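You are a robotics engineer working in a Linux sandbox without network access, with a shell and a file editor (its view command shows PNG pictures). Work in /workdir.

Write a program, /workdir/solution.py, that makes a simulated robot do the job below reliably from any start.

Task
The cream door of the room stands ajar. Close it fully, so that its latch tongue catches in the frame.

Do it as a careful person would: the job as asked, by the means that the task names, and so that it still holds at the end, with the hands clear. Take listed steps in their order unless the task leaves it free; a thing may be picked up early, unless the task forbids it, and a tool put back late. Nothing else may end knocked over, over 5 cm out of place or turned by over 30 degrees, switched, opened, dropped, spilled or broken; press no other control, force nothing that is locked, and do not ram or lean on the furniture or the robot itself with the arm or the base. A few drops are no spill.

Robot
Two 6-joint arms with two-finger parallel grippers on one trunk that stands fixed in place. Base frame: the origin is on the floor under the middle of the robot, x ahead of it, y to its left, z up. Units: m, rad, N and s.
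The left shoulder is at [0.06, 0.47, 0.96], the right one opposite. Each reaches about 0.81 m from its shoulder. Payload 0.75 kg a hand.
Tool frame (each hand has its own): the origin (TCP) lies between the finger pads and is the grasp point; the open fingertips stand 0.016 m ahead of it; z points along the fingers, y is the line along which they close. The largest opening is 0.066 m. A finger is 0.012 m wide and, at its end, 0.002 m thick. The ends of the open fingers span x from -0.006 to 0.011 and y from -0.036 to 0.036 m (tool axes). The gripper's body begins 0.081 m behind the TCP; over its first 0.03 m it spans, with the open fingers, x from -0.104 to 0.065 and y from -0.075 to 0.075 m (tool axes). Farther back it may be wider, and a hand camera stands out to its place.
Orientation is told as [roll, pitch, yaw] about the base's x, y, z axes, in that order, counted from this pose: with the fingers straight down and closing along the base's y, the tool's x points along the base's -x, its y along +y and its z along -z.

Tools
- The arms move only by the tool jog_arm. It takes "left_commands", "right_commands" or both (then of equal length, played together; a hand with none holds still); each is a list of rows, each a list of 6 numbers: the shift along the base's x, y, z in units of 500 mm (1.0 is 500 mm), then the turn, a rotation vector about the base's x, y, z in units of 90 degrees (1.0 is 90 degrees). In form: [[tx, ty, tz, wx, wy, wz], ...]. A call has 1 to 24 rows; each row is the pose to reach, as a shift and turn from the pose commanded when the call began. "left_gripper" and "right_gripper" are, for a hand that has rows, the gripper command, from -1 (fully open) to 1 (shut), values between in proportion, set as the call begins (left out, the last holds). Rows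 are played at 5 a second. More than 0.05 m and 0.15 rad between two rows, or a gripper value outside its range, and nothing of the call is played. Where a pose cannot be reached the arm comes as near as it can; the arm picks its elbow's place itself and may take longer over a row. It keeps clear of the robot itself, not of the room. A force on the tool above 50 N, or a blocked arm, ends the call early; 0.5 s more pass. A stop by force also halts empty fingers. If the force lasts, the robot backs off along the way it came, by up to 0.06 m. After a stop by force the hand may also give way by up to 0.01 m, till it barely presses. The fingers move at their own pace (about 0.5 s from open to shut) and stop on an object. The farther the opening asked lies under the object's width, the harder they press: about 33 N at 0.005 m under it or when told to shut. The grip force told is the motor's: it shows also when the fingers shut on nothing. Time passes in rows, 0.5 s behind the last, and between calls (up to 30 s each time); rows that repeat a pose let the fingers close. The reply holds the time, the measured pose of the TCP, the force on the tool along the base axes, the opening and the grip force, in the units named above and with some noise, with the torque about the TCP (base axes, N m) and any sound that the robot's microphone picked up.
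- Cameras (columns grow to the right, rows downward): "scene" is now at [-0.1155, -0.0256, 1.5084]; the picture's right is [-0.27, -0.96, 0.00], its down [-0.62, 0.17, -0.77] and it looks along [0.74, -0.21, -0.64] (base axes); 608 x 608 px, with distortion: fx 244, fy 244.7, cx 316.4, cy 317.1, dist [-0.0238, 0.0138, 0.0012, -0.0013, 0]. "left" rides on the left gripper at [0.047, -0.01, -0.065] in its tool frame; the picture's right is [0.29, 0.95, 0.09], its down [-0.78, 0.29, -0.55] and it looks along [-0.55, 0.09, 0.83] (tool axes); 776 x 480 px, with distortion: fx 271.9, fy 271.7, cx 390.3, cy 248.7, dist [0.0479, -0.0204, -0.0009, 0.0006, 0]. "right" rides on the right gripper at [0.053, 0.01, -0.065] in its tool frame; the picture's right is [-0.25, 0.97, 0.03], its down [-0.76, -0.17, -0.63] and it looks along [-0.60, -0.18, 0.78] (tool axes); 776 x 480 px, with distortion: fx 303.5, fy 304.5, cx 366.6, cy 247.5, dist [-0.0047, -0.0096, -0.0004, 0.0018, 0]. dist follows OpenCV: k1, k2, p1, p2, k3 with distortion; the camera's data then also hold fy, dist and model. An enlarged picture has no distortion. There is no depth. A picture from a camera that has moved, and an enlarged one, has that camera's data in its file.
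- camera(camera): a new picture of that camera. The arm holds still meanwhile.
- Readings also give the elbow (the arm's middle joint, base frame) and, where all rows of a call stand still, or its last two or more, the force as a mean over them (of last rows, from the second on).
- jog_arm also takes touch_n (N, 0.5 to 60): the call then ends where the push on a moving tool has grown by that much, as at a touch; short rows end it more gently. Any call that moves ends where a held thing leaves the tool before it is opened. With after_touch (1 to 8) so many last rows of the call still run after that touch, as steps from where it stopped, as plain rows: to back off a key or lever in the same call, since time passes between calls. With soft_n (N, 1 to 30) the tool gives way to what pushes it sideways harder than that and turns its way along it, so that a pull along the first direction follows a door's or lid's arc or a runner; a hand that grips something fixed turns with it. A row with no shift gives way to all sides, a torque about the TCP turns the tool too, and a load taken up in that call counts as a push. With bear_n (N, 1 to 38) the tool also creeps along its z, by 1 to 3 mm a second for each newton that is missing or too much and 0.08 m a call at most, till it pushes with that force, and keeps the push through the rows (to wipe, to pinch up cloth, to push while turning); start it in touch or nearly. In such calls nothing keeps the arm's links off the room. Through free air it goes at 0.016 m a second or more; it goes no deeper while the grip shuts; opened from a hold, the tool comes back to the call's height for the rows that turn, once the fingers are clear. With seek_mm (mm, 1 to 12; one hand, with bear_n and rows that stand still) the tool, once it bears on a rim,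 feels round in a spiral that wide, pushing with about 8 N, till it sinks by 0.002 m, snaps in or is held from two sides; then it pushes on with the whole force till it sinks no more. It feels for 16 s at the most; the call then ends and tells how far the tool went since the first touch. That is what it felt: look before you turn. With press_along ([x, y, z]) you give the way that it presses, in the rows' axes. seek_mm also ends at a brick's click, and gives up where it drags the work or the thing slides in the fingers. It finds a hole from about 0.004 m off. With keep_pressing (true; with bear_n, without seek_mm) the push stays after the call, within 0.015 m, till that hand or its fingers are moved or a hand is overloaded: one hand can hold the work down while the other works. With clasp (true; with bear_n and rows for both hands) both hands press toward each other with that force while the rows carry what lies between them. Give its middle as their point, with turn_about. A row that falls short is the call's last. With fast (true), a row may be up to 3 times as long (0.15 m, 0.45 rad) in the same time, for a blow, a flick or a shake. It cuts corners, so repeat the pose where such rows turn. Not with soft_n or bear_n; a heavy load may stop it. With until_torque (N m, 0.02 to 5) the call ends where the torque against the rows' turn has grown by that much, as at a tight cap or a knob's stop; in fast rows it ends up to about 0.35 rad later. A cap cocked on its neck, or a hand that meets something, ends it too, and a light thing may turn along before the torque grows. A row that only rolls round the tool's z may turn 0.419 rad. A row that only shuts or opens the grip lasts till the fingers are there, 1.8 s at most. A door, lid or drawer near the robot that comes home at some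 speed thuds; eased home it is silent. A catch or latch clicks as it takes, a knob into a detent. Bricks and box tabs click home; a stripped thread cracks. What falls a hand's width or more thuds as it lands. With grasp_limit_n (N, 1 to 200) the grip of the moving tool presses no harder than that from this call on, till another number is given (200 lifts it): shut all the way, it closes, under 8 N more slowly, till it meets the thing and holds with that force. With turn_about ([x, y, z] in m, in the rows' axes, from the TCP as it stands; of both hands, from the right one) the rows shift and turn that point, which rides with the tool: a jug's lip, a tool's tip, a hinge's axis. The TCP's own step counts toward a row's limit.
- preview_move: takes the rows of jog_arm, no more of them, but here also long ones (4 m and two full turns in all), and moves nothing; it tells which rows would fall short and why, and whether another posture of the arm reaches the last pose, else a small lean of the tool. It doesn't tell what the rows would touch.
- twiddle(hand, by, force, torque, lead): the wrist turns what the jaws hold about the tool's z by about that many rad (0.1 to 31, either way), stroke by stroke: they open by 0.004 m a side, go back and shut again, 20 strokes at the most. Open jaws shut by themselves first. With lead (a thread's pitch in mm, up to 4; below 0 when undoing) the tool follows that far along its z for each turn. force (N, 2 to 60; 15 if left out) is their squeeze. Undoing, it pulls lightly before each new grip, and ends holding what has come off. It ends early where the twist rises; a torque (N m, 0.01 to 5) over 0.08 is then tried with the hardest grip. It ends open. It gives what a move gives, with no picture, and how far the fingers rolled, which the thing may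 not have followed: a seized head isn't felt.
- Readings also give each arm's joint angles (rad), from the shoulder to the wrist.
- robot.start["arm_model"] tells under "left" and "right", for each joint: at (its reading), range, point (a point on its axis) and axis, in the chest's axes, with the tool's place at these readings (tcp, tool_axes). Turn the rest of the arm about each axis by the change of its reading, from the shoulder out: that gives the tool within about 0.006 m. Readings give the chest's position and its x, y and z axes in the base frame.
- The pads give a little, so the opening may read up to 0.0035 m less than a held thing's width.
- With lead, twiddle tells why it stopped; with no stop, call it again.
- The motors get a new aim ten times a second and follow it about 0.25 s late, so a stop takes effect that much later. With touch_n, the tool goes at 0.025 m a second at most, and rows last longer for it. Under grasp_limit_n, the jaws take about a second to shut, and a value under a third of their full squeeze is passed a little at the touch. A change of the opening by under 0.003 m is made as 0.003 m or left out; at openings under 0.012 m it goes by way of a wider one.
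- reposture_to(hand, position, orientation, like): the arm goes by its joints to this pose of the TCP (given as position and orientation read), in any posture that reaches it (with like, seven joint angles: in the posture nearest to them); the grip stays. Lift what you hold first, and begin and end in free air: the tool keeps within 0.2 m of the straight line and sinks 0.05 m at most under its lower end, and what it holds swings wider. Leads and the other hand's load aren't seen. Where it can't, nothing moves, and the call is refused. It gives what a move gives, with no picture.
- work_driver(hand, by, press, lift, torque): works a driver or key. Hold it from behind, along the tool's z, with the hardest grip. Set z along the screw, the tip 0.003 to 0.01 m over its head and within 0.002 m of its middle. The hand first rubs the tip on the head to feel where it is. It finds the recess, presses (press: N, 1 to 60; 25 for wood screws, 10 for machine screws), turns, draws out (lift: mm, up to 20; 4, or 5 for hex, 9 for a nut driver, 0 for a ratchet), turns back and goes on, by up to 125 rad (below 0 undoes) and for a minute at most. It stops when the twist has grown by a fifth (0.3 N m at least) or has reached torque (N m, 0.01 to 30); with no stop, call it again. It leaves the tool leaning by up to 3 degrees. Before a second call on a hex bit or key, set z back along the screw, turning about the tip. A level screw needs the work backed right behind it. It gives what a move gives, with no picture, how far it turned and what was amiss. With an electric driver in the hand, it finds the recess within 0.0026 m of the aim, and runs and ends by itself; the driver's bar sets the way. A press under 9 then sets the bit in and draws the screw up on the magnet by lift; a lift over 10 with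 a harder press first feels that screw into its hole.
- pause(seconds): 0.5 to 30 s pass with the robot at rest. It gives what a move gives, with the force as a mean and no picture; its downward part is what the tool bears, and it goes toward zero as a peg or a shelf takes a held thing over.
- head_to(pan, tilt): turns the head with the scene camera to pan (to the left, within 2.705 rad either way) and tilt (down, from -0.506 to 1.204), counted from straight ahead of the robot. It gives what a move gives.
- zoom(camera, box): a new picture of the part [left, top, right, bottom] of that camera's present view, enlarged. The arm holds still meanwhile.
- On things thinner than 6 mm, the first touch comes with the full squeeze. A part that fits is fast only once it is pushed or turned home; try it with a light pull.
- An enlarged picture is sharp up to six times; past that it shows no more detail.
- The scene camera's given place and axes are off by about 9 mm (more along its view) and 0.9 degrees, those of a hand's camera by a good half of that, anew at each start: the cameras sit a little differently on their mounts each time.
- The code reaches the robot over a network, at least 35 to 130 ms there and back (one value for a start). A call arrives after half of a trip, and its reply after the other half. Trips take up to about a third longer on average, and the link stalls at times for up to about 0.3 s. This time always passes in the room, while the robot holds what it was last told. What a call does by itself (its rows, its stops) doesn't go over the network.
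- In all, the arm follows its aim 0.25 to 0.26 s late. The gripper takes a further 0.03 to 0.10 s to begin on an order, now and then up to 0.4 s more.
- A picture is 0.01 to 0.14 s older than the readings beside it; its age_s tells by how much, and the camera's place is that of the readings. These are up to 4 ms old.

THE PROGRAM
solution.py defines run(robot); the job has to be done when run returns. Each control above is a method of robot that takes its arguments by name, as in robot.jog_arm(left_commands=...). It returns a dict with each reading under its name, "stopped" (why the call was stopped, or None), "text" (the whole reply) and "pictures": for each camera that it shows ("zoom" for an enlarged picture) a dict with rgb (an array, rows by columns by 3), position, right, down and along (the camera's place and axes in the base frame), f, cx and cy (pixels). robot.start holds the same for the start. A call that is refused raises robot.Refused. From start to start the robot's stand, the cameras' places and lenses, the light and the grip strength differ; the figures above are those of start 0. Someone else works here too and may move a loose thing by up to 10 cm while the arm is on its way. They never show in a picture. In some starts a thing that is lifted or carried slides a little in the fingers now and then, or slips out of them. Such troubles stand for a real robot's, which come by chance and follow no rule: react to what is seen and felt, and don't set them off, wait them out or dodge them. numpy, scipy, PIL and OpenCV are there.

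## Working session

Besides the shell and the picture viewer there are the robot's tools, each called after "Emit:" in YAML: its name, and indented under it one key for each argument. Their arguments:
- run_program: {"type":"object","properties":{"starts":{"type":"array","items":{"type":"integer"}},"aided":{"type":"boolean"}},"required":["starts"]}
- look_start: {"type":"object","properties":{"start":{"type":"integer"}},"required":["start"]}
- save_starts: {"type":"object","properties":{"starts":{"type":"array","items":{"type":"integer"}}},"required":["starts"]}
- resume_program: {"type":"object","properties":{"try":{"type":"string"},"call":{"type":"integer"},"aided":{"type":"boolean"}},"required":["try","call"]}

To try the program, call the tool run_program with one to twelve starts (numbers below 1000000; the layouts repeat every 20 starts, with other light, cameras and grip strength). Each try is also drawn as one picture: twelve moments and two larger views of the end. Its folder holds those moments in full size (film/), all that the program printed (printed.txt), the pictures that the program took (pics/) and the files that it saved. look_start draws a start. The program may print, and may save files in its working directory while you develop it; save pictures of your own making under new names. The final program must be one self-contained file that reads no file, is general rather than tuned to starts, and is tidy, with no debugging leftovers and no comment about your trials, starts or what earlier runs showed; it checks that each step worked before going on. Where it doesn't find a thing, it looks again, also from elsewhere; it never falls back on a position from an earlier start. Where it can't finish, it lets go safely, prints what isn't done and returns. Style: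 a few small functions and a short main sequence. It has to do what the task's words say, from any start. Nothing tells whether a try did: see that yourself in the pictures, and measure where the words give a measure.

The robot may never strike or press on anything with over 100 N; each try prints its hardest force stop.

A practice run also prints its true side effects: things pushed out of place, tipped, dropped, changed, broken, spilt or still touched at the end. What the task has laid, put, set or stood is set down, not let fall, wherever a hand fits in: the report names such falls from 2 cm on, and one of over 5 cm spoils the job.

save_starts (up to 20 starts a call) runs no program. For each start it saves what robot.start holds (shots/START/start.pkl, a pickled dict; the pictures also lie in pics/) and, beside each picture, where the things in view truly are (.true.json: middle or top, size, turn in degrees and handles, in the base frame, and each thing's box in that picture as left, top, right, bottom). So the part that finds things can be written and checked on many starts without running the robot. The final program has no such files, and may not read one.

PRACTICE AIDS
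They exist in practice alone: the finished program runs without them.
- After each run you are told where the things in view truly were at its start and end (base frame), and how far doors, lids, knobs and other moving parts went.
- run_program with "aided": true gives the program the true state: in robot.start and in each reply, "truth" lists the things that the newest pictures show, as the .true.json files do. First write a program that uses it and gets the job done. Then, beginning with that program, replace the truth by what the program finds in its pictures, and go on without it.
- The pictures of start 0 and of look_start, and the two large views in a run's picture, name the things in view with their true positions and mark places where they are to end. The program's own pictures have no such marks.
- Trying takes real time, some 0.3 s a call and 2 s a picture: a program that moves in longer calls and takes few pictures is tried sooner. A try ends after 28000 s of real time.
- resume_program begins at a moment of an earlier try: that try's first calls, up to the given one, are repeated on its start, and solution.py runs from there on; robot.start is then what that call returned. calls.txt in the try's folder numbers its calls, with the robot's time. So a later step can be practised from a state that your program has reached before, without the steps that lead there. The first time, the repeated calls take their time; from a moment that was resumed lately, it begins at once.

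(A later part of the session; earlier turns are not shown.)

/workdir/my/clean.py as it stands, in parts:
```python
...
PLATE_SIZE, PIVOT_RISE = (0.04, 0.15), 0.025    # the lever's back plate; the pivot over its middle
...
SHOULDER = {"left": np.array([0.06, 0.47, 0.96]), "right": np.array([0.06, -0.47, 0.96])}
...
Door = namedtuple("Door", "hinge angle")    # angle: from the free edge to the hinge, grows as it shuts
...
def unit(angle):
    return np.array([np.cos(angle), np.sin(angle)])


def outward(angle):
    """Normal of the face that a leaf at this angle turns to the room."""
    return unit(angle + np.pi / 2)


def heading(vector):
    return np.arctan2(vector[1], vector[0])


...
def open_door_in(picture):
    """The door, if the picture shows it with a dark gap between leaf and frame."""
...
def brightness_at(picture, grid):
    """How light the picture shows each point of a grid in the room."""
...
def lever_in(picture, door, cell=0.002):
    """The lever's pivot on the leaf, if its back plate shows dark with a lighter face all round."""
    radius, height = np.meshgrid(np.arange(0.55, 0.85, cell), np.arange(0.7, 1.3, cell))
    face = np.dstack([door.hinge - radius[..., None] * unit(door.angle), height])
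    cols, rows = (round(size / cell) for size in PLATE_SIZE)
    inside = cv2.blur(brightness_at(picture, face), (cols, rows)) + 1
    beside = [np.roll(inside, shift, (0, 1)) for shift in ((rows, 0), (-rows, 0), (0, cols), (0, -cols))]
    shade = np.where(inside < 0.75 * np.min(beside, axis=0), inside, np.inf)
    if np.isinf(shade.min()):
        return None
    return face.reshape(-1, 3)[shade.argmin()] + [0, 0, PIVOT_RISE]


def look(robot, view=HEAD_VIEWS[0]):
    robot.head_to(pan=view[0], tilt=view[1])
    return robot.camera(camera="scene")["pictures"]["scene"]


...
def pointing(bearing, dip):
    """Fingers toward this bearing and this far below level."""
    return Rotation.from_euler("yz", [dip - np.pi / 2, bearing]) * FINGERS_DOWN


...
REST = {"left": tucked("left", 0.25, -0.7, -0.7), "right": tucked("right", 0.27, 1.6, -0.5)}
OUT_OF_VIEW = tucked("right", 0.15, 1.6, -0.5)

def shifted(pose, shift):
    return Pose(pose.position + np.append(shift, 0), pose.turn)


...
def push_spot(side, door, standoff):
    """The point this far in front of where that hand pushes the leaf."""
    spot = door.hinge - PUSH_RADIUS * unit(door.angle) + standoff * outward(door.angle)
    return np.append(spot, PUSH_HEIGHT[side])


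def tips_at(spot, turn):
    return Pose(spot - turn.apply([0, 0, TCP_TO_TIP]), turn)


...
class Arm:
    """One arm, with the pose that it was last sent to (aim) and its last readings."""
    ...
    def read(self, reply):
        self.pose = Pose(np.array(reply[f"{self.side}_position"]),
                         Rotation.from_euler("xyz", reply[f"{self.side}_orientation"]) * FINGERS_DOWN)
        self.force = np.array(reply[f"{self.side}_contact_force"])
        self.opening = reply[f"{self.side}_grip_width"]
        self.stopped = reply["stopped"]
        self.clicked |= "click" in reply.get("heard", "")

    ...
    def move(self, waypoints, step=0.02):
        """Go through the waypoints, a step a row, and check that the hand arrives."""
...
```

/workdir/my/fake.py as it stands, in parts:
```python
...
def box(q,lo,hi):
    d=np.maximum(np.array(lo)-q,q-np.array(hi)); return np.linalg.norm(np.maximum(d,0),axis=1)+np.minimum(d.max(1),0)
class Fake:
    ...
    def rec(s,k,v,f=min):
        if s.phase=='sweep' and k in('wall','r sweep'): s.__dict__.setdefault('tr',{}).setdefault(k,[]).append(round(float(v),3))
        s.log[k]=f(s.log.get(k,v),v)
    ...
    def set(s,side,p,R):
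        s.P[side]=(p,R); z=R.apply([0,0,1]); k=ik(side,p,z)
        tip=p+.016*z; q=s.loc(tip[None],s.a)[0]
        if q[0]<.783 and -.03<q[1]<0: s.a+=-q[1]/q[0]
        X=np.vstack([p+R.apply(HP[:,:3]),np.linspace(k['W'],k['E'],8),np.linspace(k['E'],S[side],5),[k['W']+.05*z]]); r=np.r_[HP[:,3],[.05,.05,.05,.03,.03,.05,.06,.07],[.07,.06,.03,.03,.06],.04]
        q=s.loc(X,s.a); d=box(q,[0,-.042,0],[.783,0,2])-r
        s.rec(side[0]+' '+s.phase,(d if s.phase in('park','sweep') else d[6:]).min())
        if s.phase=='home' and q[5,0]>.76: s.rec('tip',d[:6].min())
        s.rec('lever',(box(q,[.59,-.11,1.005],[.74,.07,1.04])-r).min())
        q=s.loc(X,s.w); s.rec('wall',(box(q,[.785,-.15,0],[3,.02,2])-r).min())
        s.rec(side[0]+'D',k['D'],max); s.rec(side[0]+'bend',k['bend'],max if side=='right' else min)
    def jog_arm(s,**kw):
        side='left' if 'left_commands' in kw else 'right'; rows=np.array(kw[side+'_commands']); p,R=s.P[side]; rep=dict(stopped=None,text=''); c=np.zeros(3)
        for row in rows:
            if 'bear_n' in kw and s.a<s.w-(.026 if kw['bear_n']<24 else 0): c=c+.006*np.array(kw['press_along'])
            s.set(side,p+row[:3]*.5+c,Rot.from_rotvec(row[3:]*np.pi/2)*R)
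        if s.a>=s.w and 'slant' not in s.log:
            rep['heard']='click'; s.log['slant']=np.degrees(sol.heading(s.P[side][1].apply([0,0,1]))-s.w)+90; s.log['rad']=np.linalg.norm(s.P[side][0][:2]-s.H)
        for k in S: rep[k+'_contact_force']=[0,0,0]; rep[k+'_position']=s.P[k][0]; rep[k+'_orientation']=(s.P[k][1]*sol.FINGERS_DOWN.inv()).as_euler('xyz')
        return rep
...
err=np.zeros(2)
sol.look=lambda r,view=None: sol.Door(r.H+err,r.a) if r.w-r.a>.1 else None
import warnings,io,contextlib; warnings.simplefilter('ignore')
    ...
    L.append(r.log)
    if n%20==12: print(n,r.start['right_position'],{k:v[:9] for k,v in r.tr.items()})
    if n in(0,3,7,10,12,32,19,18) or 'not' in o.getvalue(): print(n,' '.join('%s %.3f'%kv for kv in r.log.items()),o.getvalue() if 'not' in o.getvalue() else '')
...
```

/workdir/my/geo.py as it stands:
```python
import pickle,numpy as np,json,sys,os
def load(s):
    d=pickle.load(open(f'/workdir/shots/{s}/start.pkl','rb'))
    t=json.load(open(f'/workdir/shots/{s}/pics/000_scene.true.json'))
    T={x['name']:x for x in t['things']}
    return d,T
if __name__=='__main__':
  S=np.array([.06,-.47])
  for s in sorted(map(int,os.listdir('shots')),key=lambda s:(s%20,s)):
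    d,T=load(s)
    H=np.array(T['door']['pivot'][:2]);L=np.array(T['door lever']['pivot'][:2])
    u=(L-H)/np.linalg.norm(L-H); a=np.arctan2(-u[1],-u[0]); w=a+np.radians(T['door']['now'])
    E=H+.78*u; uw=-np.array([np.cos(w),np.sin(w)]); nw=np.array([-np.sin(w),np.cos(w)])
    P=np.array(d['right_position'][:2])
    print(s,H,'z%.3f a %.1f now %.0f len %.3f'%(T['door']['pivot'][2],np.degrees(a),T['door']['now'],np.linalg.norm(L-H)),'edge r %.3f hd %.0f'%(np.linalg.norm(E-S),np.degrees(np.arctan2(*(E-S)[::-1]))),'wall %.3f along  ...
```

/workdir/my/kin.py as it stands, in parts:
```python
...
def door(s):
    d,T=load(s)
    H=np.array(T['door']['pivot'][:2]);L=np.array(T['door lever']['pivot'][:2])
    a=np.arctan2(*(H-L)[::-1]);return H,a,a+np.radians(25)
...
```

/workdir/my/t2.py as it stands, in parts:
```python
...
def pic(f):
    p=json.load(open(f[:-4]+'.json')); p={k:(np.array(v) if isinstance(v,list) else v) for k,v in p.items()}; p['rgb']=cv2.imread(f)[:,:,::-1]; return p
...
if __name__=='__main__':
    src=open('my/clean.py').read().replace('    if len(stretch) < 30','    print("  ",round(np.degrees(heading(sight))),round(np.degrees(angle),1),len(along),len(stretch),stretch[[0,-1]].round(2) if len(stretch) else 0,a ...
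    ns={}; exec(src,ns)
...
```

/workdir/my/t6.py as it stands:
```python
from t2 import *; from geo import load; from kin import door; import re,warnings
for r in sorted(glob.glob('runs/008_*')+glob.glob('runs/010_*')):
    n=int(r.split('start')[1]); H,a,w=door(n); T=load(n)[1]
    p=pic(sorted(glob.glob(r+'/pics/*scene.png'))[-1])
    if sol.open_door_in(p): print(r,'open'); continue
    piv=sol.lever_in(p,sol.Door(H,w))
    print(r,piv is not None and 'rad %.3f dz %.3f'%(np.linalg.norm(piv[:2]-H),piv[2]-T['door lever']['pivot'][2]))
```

```bash
cd /workdir && python3 - <<'EOF'
s=open('my/clean.py').read()
a=s.index('    inside = cv2.blur(brightness_at'); b=s.index('def look(')
s=s[:a]+'''    neighbours = np.zeros((2 * rows + 1, 2 * cols + 1), np.uint8)
    neighbours[::rows, ::cols] = [[1, 1, 1], [1, 0, 1], [1, 1, 1]]
    inside = cv2.blur(brightness_at(picture, face), (cols, rows)) + 1
    contrast = cv2.erode(inside, neighbours, borderValue=0) / inside
    return face.reshape(-1, 3)[contrast.argmax()] + [0, 0, PIVOT_RISE] if contrast.max() > 1.35 else None


'''+s[b:]
open('my/clean.py','w').write(s)
EOF
sed -e 's/    return face.reshape(-1, 3)\[contrast/    print(round(contrast.max(),2),end=" ")\n&/' my/clean.py > /tmp/clean.py; cp my/t6.py my/t2.py my/geo.py my/kin.py /tmp/; python3 /tmp/t6.py
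python3 - <<'EOF'
s=open('/workdir/my/fake.py').read()
s=s.replace("sol.look=lambda r,view=None: sol.Door(r.H+err,r.a) if r.w-r.a>.1 else None","""sol.look=lambda r,view=None: r
sol.open_door_in=lambda r: sol.Door(r.H+err,r.a) if r.w-r.a>.1 else None
sol.lever_in=lambda r,d: np.append(r.H-.72*unit(r.a),1.02)
_pl,_sl=sol.press_latch,sol.shut_by_lever
def pl(arm,d):
    if arm.robot.phase=='lev': arm.robot.a=arm.robot.w; arm.move([sol.shifted(arm.aim,-.018*sol.outward(d.angle))])
def sl(r,arm,d): r.phase='lev'; _sl(r,arm,d)
sol.press_latch,sol.shut_by_lever=pl,sl""")
s=s.replace("rep[k+'_contact_force']=[0,0,0];","rep[k+'_contact_force']=[0,0,0]; rep[k+'_grip_width']=.009;")
s=s.replace("s.rec('lever',(box(q,[.59,-.11,1.005],[.74,.07,1.04])-r).min())","s.rec('lever'+s.phase[:3]*(s.phase=='lev'),(box(q,[.59,-.11,1.005],[.74,.07,1.04])-r)[6*(s.phase=='lev'):].min())")
s=s.replace("    if n%20==12: print","    if 0: print")
open('/workdir/my/fake.py','w').write(s)
EOF
python3 my/fake.py
```

```text
1.99 runs/008_start0 rad 0.736 dz 0.024
1.94 runs/008_start10 rad 0.716 dz 0.017
2.03 runs/008_start19 rad 0.718 dz -0.003
1.9 runs/008_start3 rad 0.728 dz 0.008
1.26 runs/008_start52 False
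runs/008_start7 open
1.85 runs/010_start10 rad 0.716 dz 0.017
1.31 runs/010_start172 False
runs/010_start30 open
2.11 runs/010_start7 rad 0.726 dz 0.009
0 l park 0.076 lever 0.058 wall 0.040 lD 0.584 lbend 0.163 r sweep 0.026 rD 0.585 rbend 2.108 l push 0.048 over 15.833 r home 0.057 tip 0.050 r lev 0.102 leverlev 0.032 slant -1.373 rad 0.684 
3 l park 0.105 lever 0.058 wall 0.062 lD 0.584 lbend 0.161 r sweep 0.114 rD 0.582 rbend 2.037 l push 0.046 over 14.687 r home 0.048 tip 0.049 r lev 0.086 leverlev 0.016 slant 6.431 rad 0.686 
7 l park 0.054 lever 0.058 wall 0.063 lD 0.570 lbend 0.159 r sweep 0.058 rD 0.582 rbend 2.081 l push 0.048 over 12.968 r home 0.053 tip 0.049 r lev 0.093 leverlev 0.023 slant 4.262 rad 0.685 
10 l park 0.117 lever 0.057 wall 0.057 lD 0.580 lbend 0.163 r sweep 0.083 rD 0.583 rbend 2.020 l push 0.042 over 15.260 r home 0.040 tip 0.048 r lev 0.079 leverlev 0.009 slant 10.333 rad 0.687 
12 l park 0.411 lever 0.059 wall 0.039 lD 0.581 lbend 0.233 r sweep 0.047 rD 0.479 rbend 2.074 l push 0.054 over 23.854 r home 0.040 tip 0.050 r lev 0.098 leverlev 0.028 slant -1.012 rad 0.684 
18 l park 0.109 lever 0.058 wall 0.068 lD 0.579 lbend 0.161 r sweep 0.093 rD 0.582 rbend 2.085 l push 0.050 over 15.833 r home 0.055 tip 0.049 r lev 0.102 leverlev 0.032 slant -1.345 rad 0.684 
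19 l park 0.326 lever 0.058 wall 0.008 lD 0.580 lbend 0.178 r sweep 0.076 rD 0.576 rbend 2.102 l push 0.047 over 18.697 r home 0.057 tip 0.051 r lev 0.102 leverlev 0.032 slant -1.320 rad 0.684 
32 l park 0.411 lever 0.059 wall 0.004 lD 0.581 lbend 0.233 r sweep 0.050 rD 0.479 rbend 2.074 l push 0.054 over 23.854 r home 0.040 tip 0.050 r lev 0.098 leverlev 0.028 slant -1.012 rad 0.684 
l park 0.050 (33) .. 0.411 (172) | lever 0.057 (10) .. 0.059 (12) | wall 0.004 (32) .. 0.070 (8) | lD 0.570 (47) .. 0.588 (44) | lbend 0.159 (26) .. 0.233 (72) | r sweep 0.015 (52) .. 0.130 (70) | rD 0.479 (12) .. 0.585 (0) | rbend 2.020 (10) .. 2.122 (8) | l push 0.042 (50) .. 0.054 (32) | over 12.968 (7) .. 23.854 (12) | r home 0.040 (12) .. 0.061 (13) | tip 0.048 (10) .. 0.051 (19) | r lev 0.079 (10) .. 0.103 (13) | leverlev 0.009 (10) .. 0.033 (13) | slant -1.441 (13) .. 10.333 (10) | rad 0.684 (13) .. 0.687 (10) | 
```

```bash
cd /workdir && sed -i 's/contrast.max() > 1.35/contrast.max() > 1.5/' my/clean.py && sed -i "s/s.rec('wall',/s.rec('wall '+s.phase,/" my/fake.py && python3 my/fake.py | tail -1 | tr '|' '\n' | grep wall
cat > my/dbg_lever.txt <<'EOF'


_press_latch, _ease_home, _lever_in, _set_grip, _run = press_latch, ease_home, lever_in, Arm.set_grip, run
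S = {'lever': False}
def truth():
    T = S['robot'].camera(camera='scene')['truth']; T = T['things'] if isinstance(T, dict) else T
    return {x['name']: x for x in T}
def show(tag, arm):
    T = truth(); H = np.array(T['door']['pivot'][:2]); lv = T.get('door lever')
    if 'w' not in S:
        S['w'] = heading(H - lv['pivot'][:2]) + np.radians(T['door']['now']); S['z'] = lv['pivot'][2]
    a = S['w'] - np.radians(T['door']['now'])
    loc = lambda p: [round(float(v), 3) for v in (-(p[:2] - H) @ unit(a), (p[:2] - H) @ outward(a), p[2] - S['z'])]
    if isinstance(arm, Arm):
        print(tag, 'aim', loc(arm.aim.position), 'at', loc(arm.pose.position), 'F', [round(float(v)) for v in (arm.force[:2] @ unit(a), arm.force[:2] @ outward(a), arm.force[2])], arm.opening, 'door', T['door']['now'], 'lever', lv and lv['now'], arm.clicked, arm.stopped or '')
    else:
        print(tag, arm is not None and loc(arm), 'door', T['door']['now'])
def lever_in(picture, door):
    p = _lever_in(picture, door); show('pivot', p); return p
def press_latch(right, door):
    if S['lever']:
        show('down', right); _press_latch(right, door); show('in', right)
def ease_home(right, door, pivot):
    S['lever'] = True; show('held', right); _ease_home(right, door, pivot); show('up', right); S['lever'] = False
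def run(robot):
    S['robot'] = robot; _run(robot)
EOF
cat my/clean.py my/dbg_lever.txt > solution.py
```

```text
 wall park 0.366 (33) .. 0.741 (12) 
 wall sweep 0.004 (32) .. 0.180 (58) 
 wall push 0.168 (13) .. 0.298 (12) 
 wall home 0.057 (10) .. 0.072 (13) 
 wall lev 0.008 (19) .. 0.101 (58) 
```

Emit:
run_program:
  starts: [30,172,0,19]
  aided: true

```text
start 30: the program crashed; ended at 64 s after 27 calls; force stops 0; side effects: none; picture: runs/014_start30/film.png
truly, at the start (base frame, m): door middle [0.782, 0.118, 1.003], turned to 25.0 degrees (shut 0.0, open 100.0); door lever middle [0.512, 0.017, 1.025], turned to -0.0 degrees (shut 0.0, open 40.0)
truly, at the end (base frame, m): door middle [0.876, -0.011, 1.003], turned to 1.5 degrees (shut 0.0, open 100.0)
truly, parts that move: door turns from 0 (shut) to 100 (open) degrees: 25 at the start, 1.5 to 25 on the way, 1.5 at the end; door lever turns from 0 (shut) to 40 (open) degrees: -0 at the start, -0 to -0 on the way, -0 at the end
Traceback (most recent call last):
  File "solution.py", line 460, in run
    S['robot'] = robot; _run(robot)
                        ~~~~^^^^^^^
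  File "solution.py", line 431, in run
    close_door(robot)
    ~~~~~~~~~~^^^^^^^
  File "solution.py", line 423, in close_door
    shut_by_lever(robot, right, at_frame)
    ~~~~~~~~~~~~~^^^^^^^^^^^^^^^^^^^^^^^^
  File "solution.py", line 395, in shut_by_lever
    pivot = find(robot, "the lever", lambda picture: lever_in(picture, door))
  File "solution.py", line 170, in find
    found = locate(look(robot, view))
  File "solution.py", line 395, in <lambda>
    pivot = find(robot, "the lever", lambda picture: lever_in(picture, door))
                                                     ~~~~~~~~^^^^^^^^^^^^^^^
  File "solution.py", line 453, in lever_in
    p = _lever_in(picture, door); show('pivot', p); return p
                                  ~~~~^^^^^^^^^^^^
  File "solution.py", line 445, in show
    S['w'] = heading(H - lv['pivot'][:2]) + np.radians(T['door']['now']); S['z'] = lv['pivot'][2]
                         ~~^^^^^^^^^
TypeError: 'NoneType' object is not subscriptable

start 172: the program ran to its end; ended at 115 s after 67 calls; force stops 0; side effects: none; picture: runs/014_start172/film.png
truly, at the start (base frame, m): door middle [0.59, -0.152, 0.996], turned to 25.0 degrees (shut 0.0, open 100.0); door lever middle [0.31, -0.222, 1.018], turned to -0.0 degrees (shut 0.0, open 40.0)
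truly, at the end (base frame, m): door middle [0.675, -0.299, 0.996], turned to 0.0 degrees (shut 0.0, open 100.0)
truly, parts that move: door turns from 0 (shut) to 100 (open) degrees: 25 at the start, -0 to 25 on the way, 0 at the end; door lever turns from 0 (shut) to 40 (open) degrees: -0 at the start, -0 to 40 on the way, -0 at the end
pivot [0.71, -0.017, -0.004] door 2.0
held aim [0.652, 0.041, -0.004] at [0.652, 0.04, -0.009] F [2, 1, 0] 0.0162 door 2.0 lever 3.9 False 
down aim [0.675, 0.041, -0.051] at [0.671, 0.04, -0.051] F [6, -3, 1] 0.0116 door 1.9 lever 40.0 False 
in aim [0.677, 0.036, -0.051] at [0.672, 0.04, -0.051] F [7, 11, -1] 0.0116 door -0.0 lever 40.0 True 
up aim [0.653, 0.036, -0.007] at [0.653, 0.039, -0.006] F [-9, 12, 8] 0.0132 door -0.0 lever 2.1 True 
The door is shut: its latch clicked and no gap shows.

start 0: the program crashed; ended at 60 s after 25 calls; force stops 0; side effects: none; picture: runs/014_start0/film.png
truly, at the start (base frame, m): door middle [0.705, 0.033, 1.0], turned to 25.0 degrees (shut 0.0, open 100.0); door lever middle [0.431, -0.058, 1.022], turned to -0.0 degrees (shut 0.0, open 40.0)
truly, at the end (base frame, m): door middle [0.794, -0.1, 1.0], turned to 1.5 degrees (shut 0.0, open 100.0)
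truly, parts that move: door turns from 0 (shut) to 100 (open) degrees: 25 at the start, 1.4 to 25 on the way, 1.5 at the end; door lever turns from 0 (shut) to 40 (open) degrees: -0 at the start, -0 to -0 on the way, -0 at the end
Traceback (most recent call last):
  File "solution.py", line 460, in run
    S['robot'] = robot; _run(robot)
                        ~~~~^^^^^^^
  File "solution.py", line 431, in run
    close_door(robot)
    ~~~~~~~~~~^^^^^^^
  File "solution.py", line 423, in close_door
    shut_by_lever(robot, right, at_frame)
    ~~~~~~~~~~~~~^^^^^^^^^^^^^^^^^^^^^^^^
  File "solution.py", line 395, in shut_by_lever
    pivot = find(robot, "the lever", lambda picture: lever_in(picture, door))
  File "solution.py", line 170, in find
    found = locate(look(robot, view))
  File "solution.py", line 395, in <lambda>
    pivot = find(robot, "the lever", lambda picture: lever_in(picture, door))
                                                     ~~~~~~~~^^^^^^^^^^^^^^^
  File "solution.py", line 453, in lever_in
    p = _lever_in(picture, door); show('pivot', p); return p
                                  ~~~~^^^^^^^^^^^^
  File "solution.py", line 445, in show
    S['w'] = heading(H - lv['pivot'][:2]) + np.radians(T['door']['now']); S['z'] = lv['pivot'][2]
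                         ~~^^^^^^^^^
TypeError: 'NoneType' object is not subscriptable

start 19: the program crashed; ended at 62 s after 26 calls; force stops 0; side effects: none; picture: runs/014_start19/film.png
truly, at the start (base frame, m): door middle [0.693, -0.043, 0.999], turned to 25.0 degrees (shut 0.0, open 100.0); door lever middle [0.412, -0.109, 1.021], turned to -0.0 degrees (shut 0.0, open 40.0)
truly, at the end (base frame, m): door middle [0.769, -0.184, 0.999], turned to 1.5 degrees (shut 0.0, open 100.0)
truly, parts that move: door turns from 0 (shut) to 100 (open) degrees: 25 at the start, 1.5 to 25 on the way, 1.5 at the end; door lever turns from 0 (shut) to 40 (open) degrees: -0 at the start, -0 to -0 on the way, -0 at the end
Traceback (most recent call last):
  File "solution.py", line 460, in run
    S['robot'] = robot; _run(robot)
                        ~~~~^^^^^^^
  File "solution.py", line 431, in run
    close_door(robot)
    ~~~~~~~~~~^^^^^^^
  File "solution.py", line 423, in close_door
    shut_by_lever(robot, right, at_frame)
    ~~~~~~~~~~~~~^^^^^^^^^^^^^^^^^^^^^^^^
  File "solution.py", line 395, in shut_by_lever
    pivot = find(robot, "the lever", lambda picture: lever_in(picture, door))
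  File "solution.py", line 170, in find
    found = locate(look(robot, view))
  File "solution.py", line 395, in <lambda>
    pivot = find(robot, "the lever", lambda picture: lever_in(picture, door))
                                                     ~~~~~~~~^^^^^^^^^^^^^^^
  File "solution.py", line 453, in lever_in
    p = _lever_in(picture, door); show('pivot', p); return p
                                  ~~~~^^^^^^^^^^^^
  File "solution.py", line 445, in show
    S['w'] = heading(H - lv['pivot'][:2]) + np.radians(T['door']['now']); S['z'] = lv['pivot'][2]
                         ~~^^^^^^^^^
TypeError: 'NoneType' object is not subscriptable
```

```bash
cd /workdir && for o in "0.19, 1.6" "0.15, 1.2" "0.17, 1.4" "0.12, 1.1"; do mkdir -p /tmp/v; cp my/{fake,kin,geo}.py /tmp/v/; sed "s/OUT_OF_VIEW = tucked(\"right\", 0.15, 1.6/OUT_OF_VIEW = tucked(\"right\", $o/" my/clean.py > /tmp/v/clean.py; echo $o $(python3 /tmp/v/fake.py | tail -1 | tr '|' '\n' | grep "wall lev"); done
python3 -c "
import cv2,glob,numpy as np
f=lambda r:cv2.imread(sorted(glob.glob('runs/'+r+'/pics/*scene.png'))[3])
cv2.imwrite('my/m0.png',np.hstack([f('014_start172'),f('014_start19')]))"
```

```text
0.19, 1.6 wall lev 0.036 (19) .. 0.101 (58)
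0.15, 1.2 wall lev 0.045 (19) .. 0.102 (8)
0.17, 1.4 wall lev 0.038 (19) .. 0.102 (8)
0.12, 1.1 wall lev 0.036 (19) .. 0.102 (8)
```

View /workdir/my/m0.png

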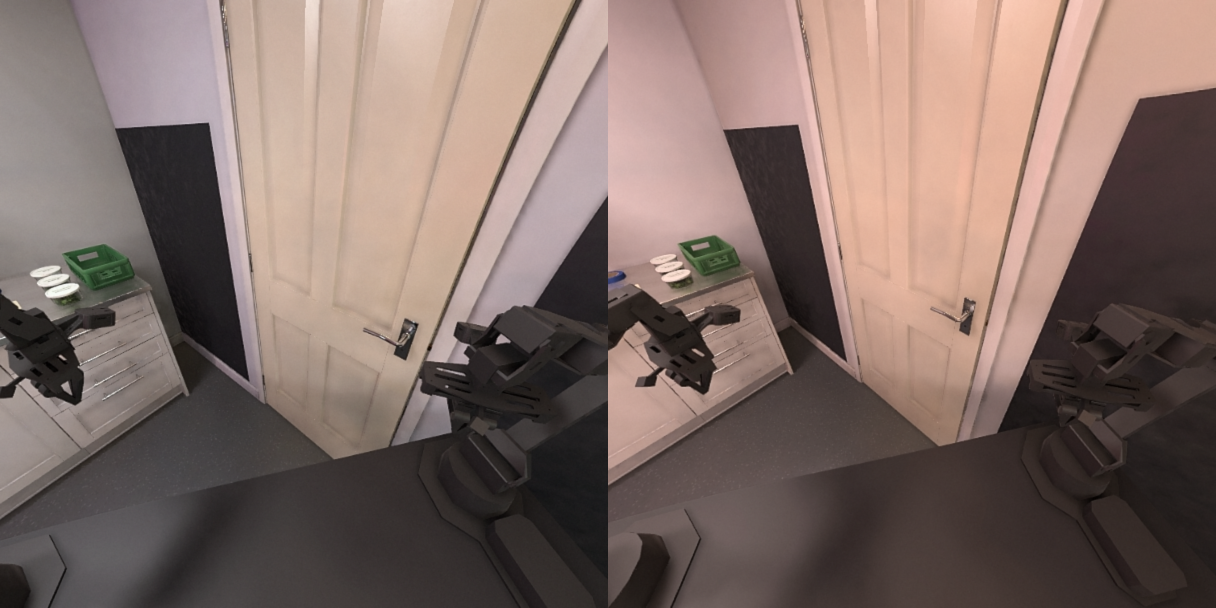

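View /workdir/runs/014_start172/film.png

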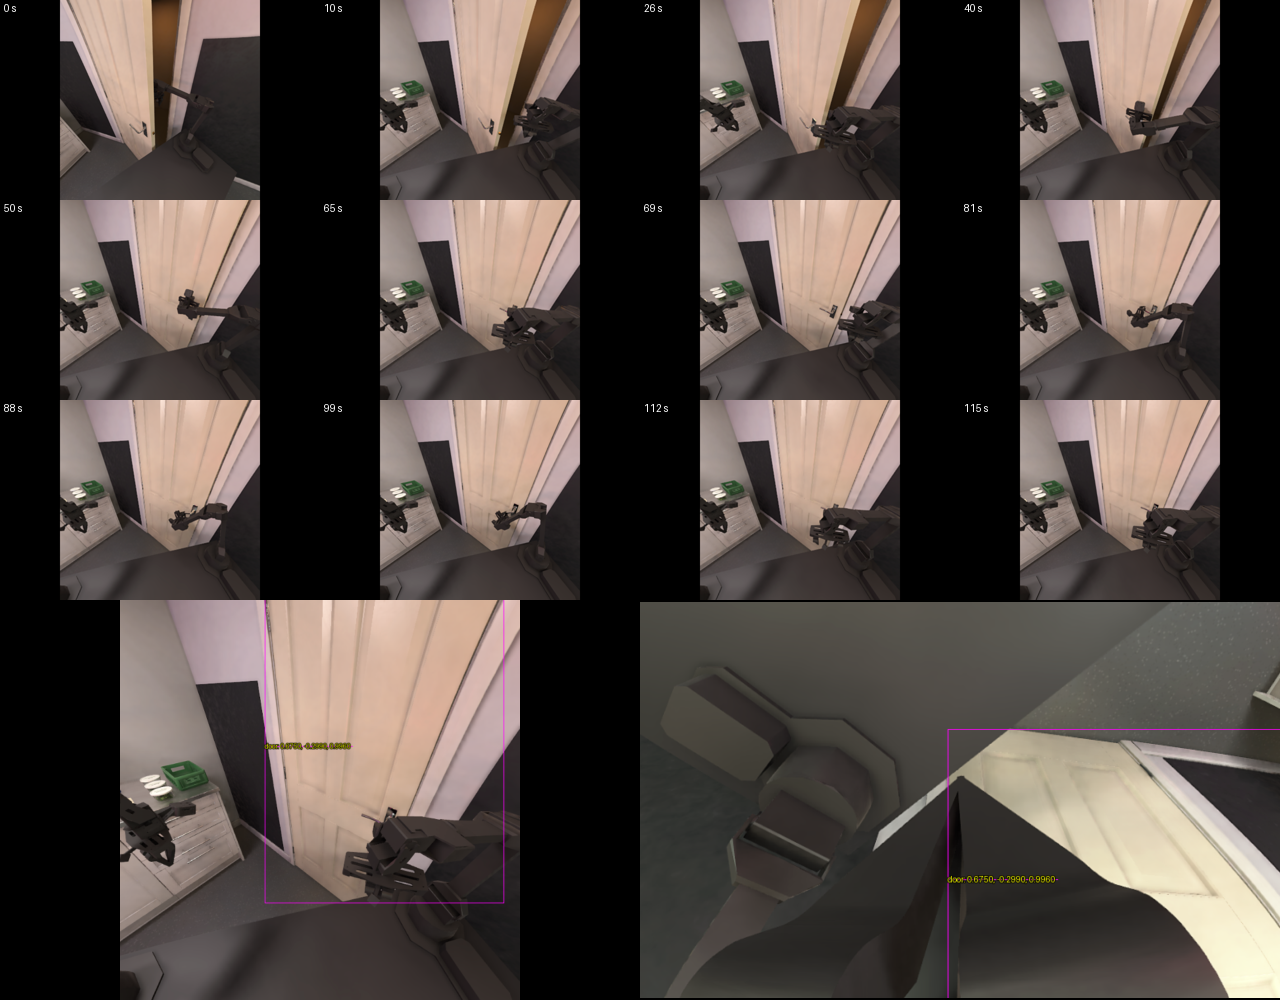

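```bash
cd /workdir && sed -i 's/OUT_OF_VIEW = tucked("right", 0.15, 1.6/OUT_OF_VIEW = tucked("right", 0.15, 1.4/' my/clean.py && python3 - <<'EOF'
s=open('my/dbg_lever.txt').read()
s=s.replace("""    if 'w' not in S:
        S['w'] = heading(H - lv['pivot'][:2]) + np.radians(T['door']['now']); S['z'] = lv['pivot'][2]
""","")
s=s.replace("S['robot'] = robot; _run(robot)","""S['robot'] = robot; T = robot.start['truth']; T = T['things'] if isinstance(T, dict) else T; T = {x['name']: x for x in T}
    lv = T['door lever']['pivot']; S['w'] = heading(np.array(T['door']['pivot'][:2]) - lv[:2]) + np.radians(T['door']['now']); S['z'] = lv[2]
    _run(robot)""")
open('my/dbg_lever.txt','w').write(s)
EOF
cat my/clean.py my/dbg_lever.txt > solution.py; python3 my/fake.py | tail -1 | tr '|' '\n' | grep "wall lev"
```

```text
 wall lev 0.026 (19) .. 0.101 (58) 
```

Emit:
run_program:
  starts: [30,0,19,3,7,32,50,13]
  aided: true

```text
start 30: the program ran to its end; ended at 120 s after 71 calls; force stops 0; side effects: none; picture: runs/015_start30/film.png
truly, at the start (base frame, m): door middle [0.782, 0.118, 1.003], turned to 25.0 degrees (shut 0.0, open 100.0); door lever middle [0.512, 0.017, 1.025], turned to -0.0 degrees (shut 0.0, open 40.0)
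truly, at the end (base frame, m): door middle [0.883, -0.018, 1.003], turned to -0.0 degrees (shut 0.0, open 100.0)
truly, parts that move: door turns from 0 (shut) to 100 (open) degrees: 25 at the start, 0 to 25 on the way, -0 at the end; door lever turns from 0 (shut) to 40 (open) degrees: -0 at the start, -0 to 28.3 on the way, -0 at the end
pivot [0.73, -0.002, 0.023] door 1.5
held aim [0.674, 0.052, 0.023] at [0.671, 0.052, 0.004] F [-5, 1, 1] 0.0124 door 1.5 lever -0.0 False 
down aim [0.695, 0.044, -0.02] at [0.681, 0.052, -0.019] F [7, -9, 0] 0.0214 door 2.2 lever 28.0 False 
in aim [0.694, 0.028, -0.02] at [0.681, 0.052, -0.019] F [-4, 7, 0] 0.0214 door -0.0 lever 28.0 True 
up aim [0.674, 0.027, 0.024] at [0.669, 0.049, 0.003] F [-14, 19, 0] 0.0115 door -0.0 lever -0.0 True 
The door is shut: its latch clicked and no gap shows.

start 0: the program ran to its end; ended at 110 s after 65 calls; force stops 0; side effects: none; picture: runs/015_start0/film.png
truly, at the start (base frame, m): door middle [0.705, 0.033, 1.0], turned to 25.0 degrees (shut 0.0, open 100.0); door lever middle [0.431, -0.058, 1.022], turned to -0.0 degrees (shut 0.0, open 40.0)
truly, at the end (base frame, m): door middle [0.801, -0.107, 1.0], turned to 0.0 degrees (shut 0.0, open 100.0)
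truly, parts that move: door turns from 0 (shut) to 100 (open) degrees: 25 at the start, -0 to 25 on the way, 0 at the end; door lever turns from 0 (shut) to 40 (open) degrees: -0 at the start, -0 to 40 on the way, -0 at the end
pivot [0.732, -0.008, 0.016] door 1.5
held aim [0.672, 0.047, 0.016] at [0.67, 0.046, -0.004] F [5, 0, -2] 0.0135 door 1.5 lever -0.0 False 
down aim [0.695, 0.043, -0.031] at [0.683, 0.044, -0.041] F [42, -4, -1] 0.016 door 1.9 lever 40.0 False 
in aim [0.69, 0.033, -0.031] at [0.683, 0.044, -0.041] F [11, 8, 0] 0.0161 door -0.0 lever 40.0 True 
up aim [0.669, 0.032, 0.019] at [0.668, 0.043, -0.005] F [-19, 15, -5] 0.0127 door -0.0 lever 1.1 True 
The door is shut: its latch clicked and no gap shows.

start 19: the program ran to its end; ended at 112 s after 65 calls; force stops 0; side effects: none; picture: runs/015_start19/film.png
truly, at the start (base frame, m): door middle [0.693, -0.043, 0.999], turned to 25.0 degrees (shut 0.0, open 100.0); door lever middle [0.412, -0.109, 1.021], turned to -0.0 degrees (shut 0.0, open 40.0)
truly, at the end (base frame, m): door middle [0.776, -0.191, 0.999], turned to -0.0 degrees (shut 0.0, open 100.0)
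truly, parts that move: door turns from 0 (shut) to 100 (open) degrees: 25 at the start, -0 to 25 on the way, -0 at the end; door lever turns from 0 (shut) to 40 (open) degrees: -0 at the start, -0 to 31.9 on the way, -0 at the end
pivot [0.719, 0.004, 0.001] door 1.5
held aim [0.659, 0.06, 0.001] at [0.657, 0.059, 0.005] F [0, 0, 0] 0.0135 door 1.5 lever -0.0 False 
down aim [0.682, 0.056, -0.046] at [0.667, 0.058, -0.027] F [41, -3, 3] 0.0195 door 1.8 lever 31.9 False 
in aim [0.675, 0.047, -0.046] at [0.667, 0.059, -0.027] F [17, 8, 6] 0.0199 door -0.0 lever 31.2 True 
up aim [0.654, 0.047, 0.006] at [0.656, 0.059, 0.004] F [-16, 14, -5] 0.0138 door -0.0 lever -0.0 True 
The door is shut: its latch clicked and no gap shows.

start 3: the program ran to its end; ended at 113 s after 69 calls; force stops 0; side effects: none; picture: runs/015_start3/film.png
truly, at the start (base frame, m): door middle [0.756, 0.119, 1.004], turned to 25.0 degrees (shut 0.0, open 100.0); door lever middle [0.491, 0.005, 1.025], turned to -0.0 degrees (shut 0.0, open 40.0)
truly, at the end (base frame, m): door middle [0.864, -0.013, 1.004], turned to -0.0 degrees (shut 0.0, open 100.0)
truly, parts that move: door turns from 0 (shut) to 100 (open) degrees: 25 at the start, -0 to 25 on the way, -0 at the end; door lever turns from 0 (shut) to 40 (open) degrees: -0 at the start, -0 to 40 on the way, -0 at the end
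pivot [0.718, -0.019, -0.008] door 2.0
held aim [0.662, 0.036, -0.008] at [0.658, 0.036, -0.005] F [15, 1, 4] 0.0135 door 2.1 lever 6.1 False 
down aim [0.683, 0.034, -0.052] at [0.673, 0.036, -0.038] F [42, -4, 5] 0.0122 door 2.2 lever 40.0 False 
in aim [0.683, 0.023, -0.052] at [0.674, 0.036, -0.038] F [12, 3, 5] 0.0127 door -0.0 lever 40.0 True 
up aim [0.661, 0.022, -0.008] at [0.659, 0.035, 0.002] F [-29, 15, 7] 0.0113 door -0.0 lever -0.0 True 
The door is shut: its latch clicked and no gap shows.

start 7: the program ran to its end; ended at 91 s after 44 calls; force stops 1, the hardest at 50 N; side effects: none; picture: runs/015_start7/film.png
truly, at the start (base frame, m): door middle [0.716, 0.137, 1.005], turned to 25.0 degrees (shut 0.0, open 100.0); door lever middle [0.451, 0.021, 1.026], turned to -0.0 degrees (shut 0.0, open 40.0)
truly, at the end (base frame, m): door middle [0.815, 0.014, 1.005], turned to 1.8 degrees (shut 0.0, open 100.0)
truly, parts that move: door turns from 0 (shut) to 100 (open) degrees: 25 at the start, 1.4 to 25 on the way, 1.8 at the end; door lever turns from 0 (shut) to 40 (open) degrees: -0 at the start, -0 to 31.8 on the way, -0 at the end
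pivot [0.728, 0.004, 0.013] door 1.5
held aim [0.67, 0.058, 0.013] at [0.667, 0.057, 0.009] F [21, 1, 0] 0.0134 door 1.6 lever -0.0 False 
Closing the door is not done: the right hand did not arrive (stopped in row 1 (right hand): the force on the tool passed its limit at 50 N (the readings are from after the stop); the commanded pose is now the measured one).

start 32: the program ran to its end; ended at 113 s after 63 calls; force stops 0; side effects: none; picture: runs/015_start32/film.png
truly, at the start (base frame, m): door middle [0.59, -0.152, 0.996], turned to 25.0 degrees (shut 0.0, open 100.0); door lever middle [0.31, -0.222, 1.018], turned to -0.0 degrees (shut 0.0, open 40.0)
truly, at the end (base frame, m): door middle [0.675, -0.299, 0.996], turned to -0.0 degrees (shut 0.0, open 100.0)
truly, parts that move: door turns from 0 (shut) to 100 (open) degrees: 25 at the start, -0 to 25 on the way, -0 at the end; door lever turns from 0 (shut) to 40 (open) degrees: -0 at the start, -0 to 14.7 on the way, -0 at the end
pivot [0.711, -0.017, -0.022] door 2.0
held aim [0.653, 0.042, -0.022] at [0.652, 0.041, -0.016] F [0, 0, 13] 0.0185 door 2.0 lever 9.2 False 
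down aim [0.654, 0.042, -0.028] at [0.652, 0.04, -0.015] F [-3, 1, 20] 0.0166 door 2.0 lever 9.1 False 
in aim [0.66, 0.024, -0.028] at [0.652, 0.036, -0.017] F [-3, 28, 16] 0.0159 door -0.0 lever 9.7 True 
up aim [0.66, 0.024, -0.023] at [0.651, 0.036, -0.012] F [-3, 26, 20] 0.0155 door -0.0 lever 5.9 True 
The door is shut: its latch clicked and no gap shows.

start 50: the program ran to its end; ended at 58 s after 22 calls; force stops 0; side effects: none; picture: runs/015_start50/film.png
truly, at the start (base frame, m): door middle [0.782, 0.118, 1.003], turned to 25.0 degrees (shut 0.0, open 100.0); door lever middle [0.512, 0.017, 1.025], turned to -0.0 degrees (shut 0.0, open 40.0)
truly, at the end (base frame, m): door middle [0.815, 0.06, 1.003], turned to 15.2 degrees (shut 0.0, open 100.0)
truly, parts that move: door turns from 0 (shut) to 100 (open) degrees: 25 at the start, 15.2 to 25 on the way, 15.2 at the end; door lever turns from 0 (shut) to 40 (open) degrees: -0 at the start, -0 to -0 on the way, -0 at the end
Closing the door is not done: the door stays out of the right arm's reach.

start 13: the program ran to its end; ended at 90 s after 45 calls; force stops 1, the hardest at 50 N; side effects: none; picture: runs/015_start13/film.png
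truly, at the start (base frame, m): door middle [0.668, 0.085, 1.006], turned to 25.0 degrees (shut 0.0, open 100.0); door lever middle [0.403, -0.029, 1.028], turned to -0.0 degrees (shut 0.0, open 40.0)
truly, at the end (base frame, m): door middle [0.762, -0.036, 1.006], turned to 2.5 degrees (shut 0.0, open 100.0)
truly, parts that move: door turns from 0 (shut) to 100 (open) degrees: 25 at the start, 1.4 to 25 on the way, 2.5 at the end; door lever turns from 0 (shut) to 40 (open) degrees: -0 at the start, -0 to 40 on the way, -0 at the end
pivot [0.704, 0.01, 0.014] door 1.5
held aim [0.644, 0.066, 0.014] at [0.642, 0.065, 0.014] F [14, 2, 0] 0.0143 door 1.5 lever 4.6 False 
Closing the door is not done: the right hand did not arrive (stopped in row 1 (right hand): the force on the tool passed its limit at 50 N (the readings are from after the stop); the commanded pose is now the measured one).
```

```bash
cd /workdir && cat > my/t7.py <<'EOF'
from t2 import *; from kin import door
import sys
for r in sorted(glob.glob('runs/0*_start*')):
    n=int(r.split('start')[1])
    if n%20 not in (10,3,7) or r[5:8] not in sys.argv[1:]: continue
    H,a,w=door(n)
    for f in sorted(glob.glob(r+'/pics/*scene.png'))[1:5]:
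        d=sol.open_door_in(pic(f))
        if not d: continue
        sp=sol.push_spot('right',d,.05); D=[]
        for s in (30,45,55,65):
            p=sol.tips_at(sp,sol.pointing(d.angle-np.pi/2+np.radians(s),0)); D.append(round(float(np.linalg.norm(p.position-.2*p.turn.apply([0,0,1])-sol.SHOULDER['right'])),3))
        s0=sol.push_spot('right',d,0)[:2]
        print(r,f[-13:-10],(d.hinge-H).round(3),'open %.1f'%np.degrees(w-d.angle),'spot: open %.1f rad %.3f'%(np.degrees(w-sol.heading(H-s0)),np.linalg.norm(H-s0)),D)
EOF
python3 my/t7.py 015 010 008; grep -n "" runs/015_start50/calls.txt | cut -c1-160 | head -30
```

```text
runs/008_start10 003 [0.004 0.007] open 24.8 spot: open 25.2 rad 0.697 [0.757, 0.704, 0.668, 0.633]
runs/008_start10 014 [0.002 0.005] open 13.9 spot: open 14.2 rad 0.699 [0.627, 0.574, 0.542, 0.513]
runs/008_start3 003 [ 0.016 -0.014] open 25.4 spot: open 23.9 rad 0.694 [0.72, 0.667, 0.631, 0.597]
runs/008_start3 014 [ 0.013 -0.013] open 15.8 spot: open 14.3 rad 0.699 [0.608, 0.556, 0.524, 0.495]
runs/008_start7 003 [ 0.009 -0.01 ] open 25.6 spot: open 24.6 rad 0.699 [0.725, 0.673, 0.638, 0.602]
runs/008_start7 014 [ 0.007 -0.01 ] open 12.8 spot: open 11.8 rad 0.703 [0.575, 0.523, 0.492, 0.464]
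runs/010_start10 003 [0.004 0.007] open 24.8 spot: open 25.2 rad 0.697 [0.757, 0.704, 0.668, 0.633]
runs/010_start10 014 [0.002 0.005] open 13.8 spot: open 14.1 rad 0.699 [0.625, 0.573, 0.541, 0.512]
runs/010_start30 003 [ 0.012 -0.015] open 25.7 spot: open 24.2 rad 0.697 [0.751, 0.698, 0.662, 0.627]
runs/010_start30 014 [ 0.011 -0.017] open 15.5 spot: open 13.8 rad 0.703 [0.628, 0.575, 0.542, 0.513]
runs/010_start7 003 [ 0.01  -0.009] open 25.5 spot: open 24.5 rad 0.698 [0.725, 0.673, 0.638, 0.602]
runs/010_start7 014 [ 0.007 -0.011] open 12.8 spot: open 11.8 rad 0.703 [0.574, 0.523, 0.491, 0.463]
runs/015_start3 003 [ 0.016 -0.013] open 25.4 spot: open 23.8 rad 0.694 [0.72, 0.667, 0.632, 0.597]
runs/015_start3 015 [ 0.013 -0.013] open 15.8 spot: open 14.3 rad 0.699 [0.608, 0.556, 0.524, 0.495]
runs/015_start3 034 [0.024 0.002] open 2.1 spot: open 0.7 rad 0.686 [0.527, 0.488, 0.47, 0.46]
runs/015_start3 035 [0.024 0.001] open 2.2 spot: open 0.8 rad 0.686 [0.527, 0.488, 0.47, 0.459]
runs/015_start30 003 [ 0.012 -0.015] open 25.7 spot: open 24.2 rad 0.697 [0.751, 0.698, 0.662, 0.627]
runs/015_start30 015 [ 0.011 -0.017] open 15.5 spot: open 13.9 rad 0.703 [0.628, 0.576, 0.543, 0.513]
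runs/015_start50 003 [0.009 0.025] open 24.6 spot: open 26.3 rad 0.686 [0.772, 0.719, 0.683, 0.648]
runs/015_start50 015 [0.004 0.025] open 15.1 spot: open 16.7 rad 0.687 [0.657, 0.604, 0.571, 0.54]
runs/015_start50 022 [0.004 0.025] open 14.9 spot: open 16.6 rad 0.687 [0.656, 0.603, 0.569, 0.539]
runs/015_start50 029 [0.005 0.025] open 14.7 spot: open 16.4 rad 0.686 [0.654, 0.601, 0.567, 0.537]
runs/015_start7 003 [ 0.01  -0.009] open 25.5 spot: open 24.5 rad 0.697 [0.725, 0.673, 0.638, 0.602]
runs/015_start7 015 [ 0.007 -0.01 ] open 12.7 spot: open 11.7 rad 0.703 [0.574, 0.522, 0.49, 0.463]
1:1 2.6 s jog_arm
2:2 4.0 s head_to
3:3 4.1 s camera
4:4 9.6 s jog_arm
5:5 11.0 s jog_arm
6:6 14.2 s jog_arm
7:7 19.6 s jog_arm
8:8 21.6 s jog_arm
9:9 27.0 s jog_arm
10:10 27.8 s jog_arm
11:11 28.8 s head_to
12:12 28.9 s camera
13:13 33.3 s jog_arm
14:14 36.9 s jog_arm
15:15 42.4 s jog_arm
16:16 43.5 s head_to
17:17 43.6 s camera
18:18 47.9 s jog_arm
19:19 51.5 s jog_arm
20:20 56.9 s jog_arm
21:21 57.9 s head_to
22:22 58.0 s camera
```

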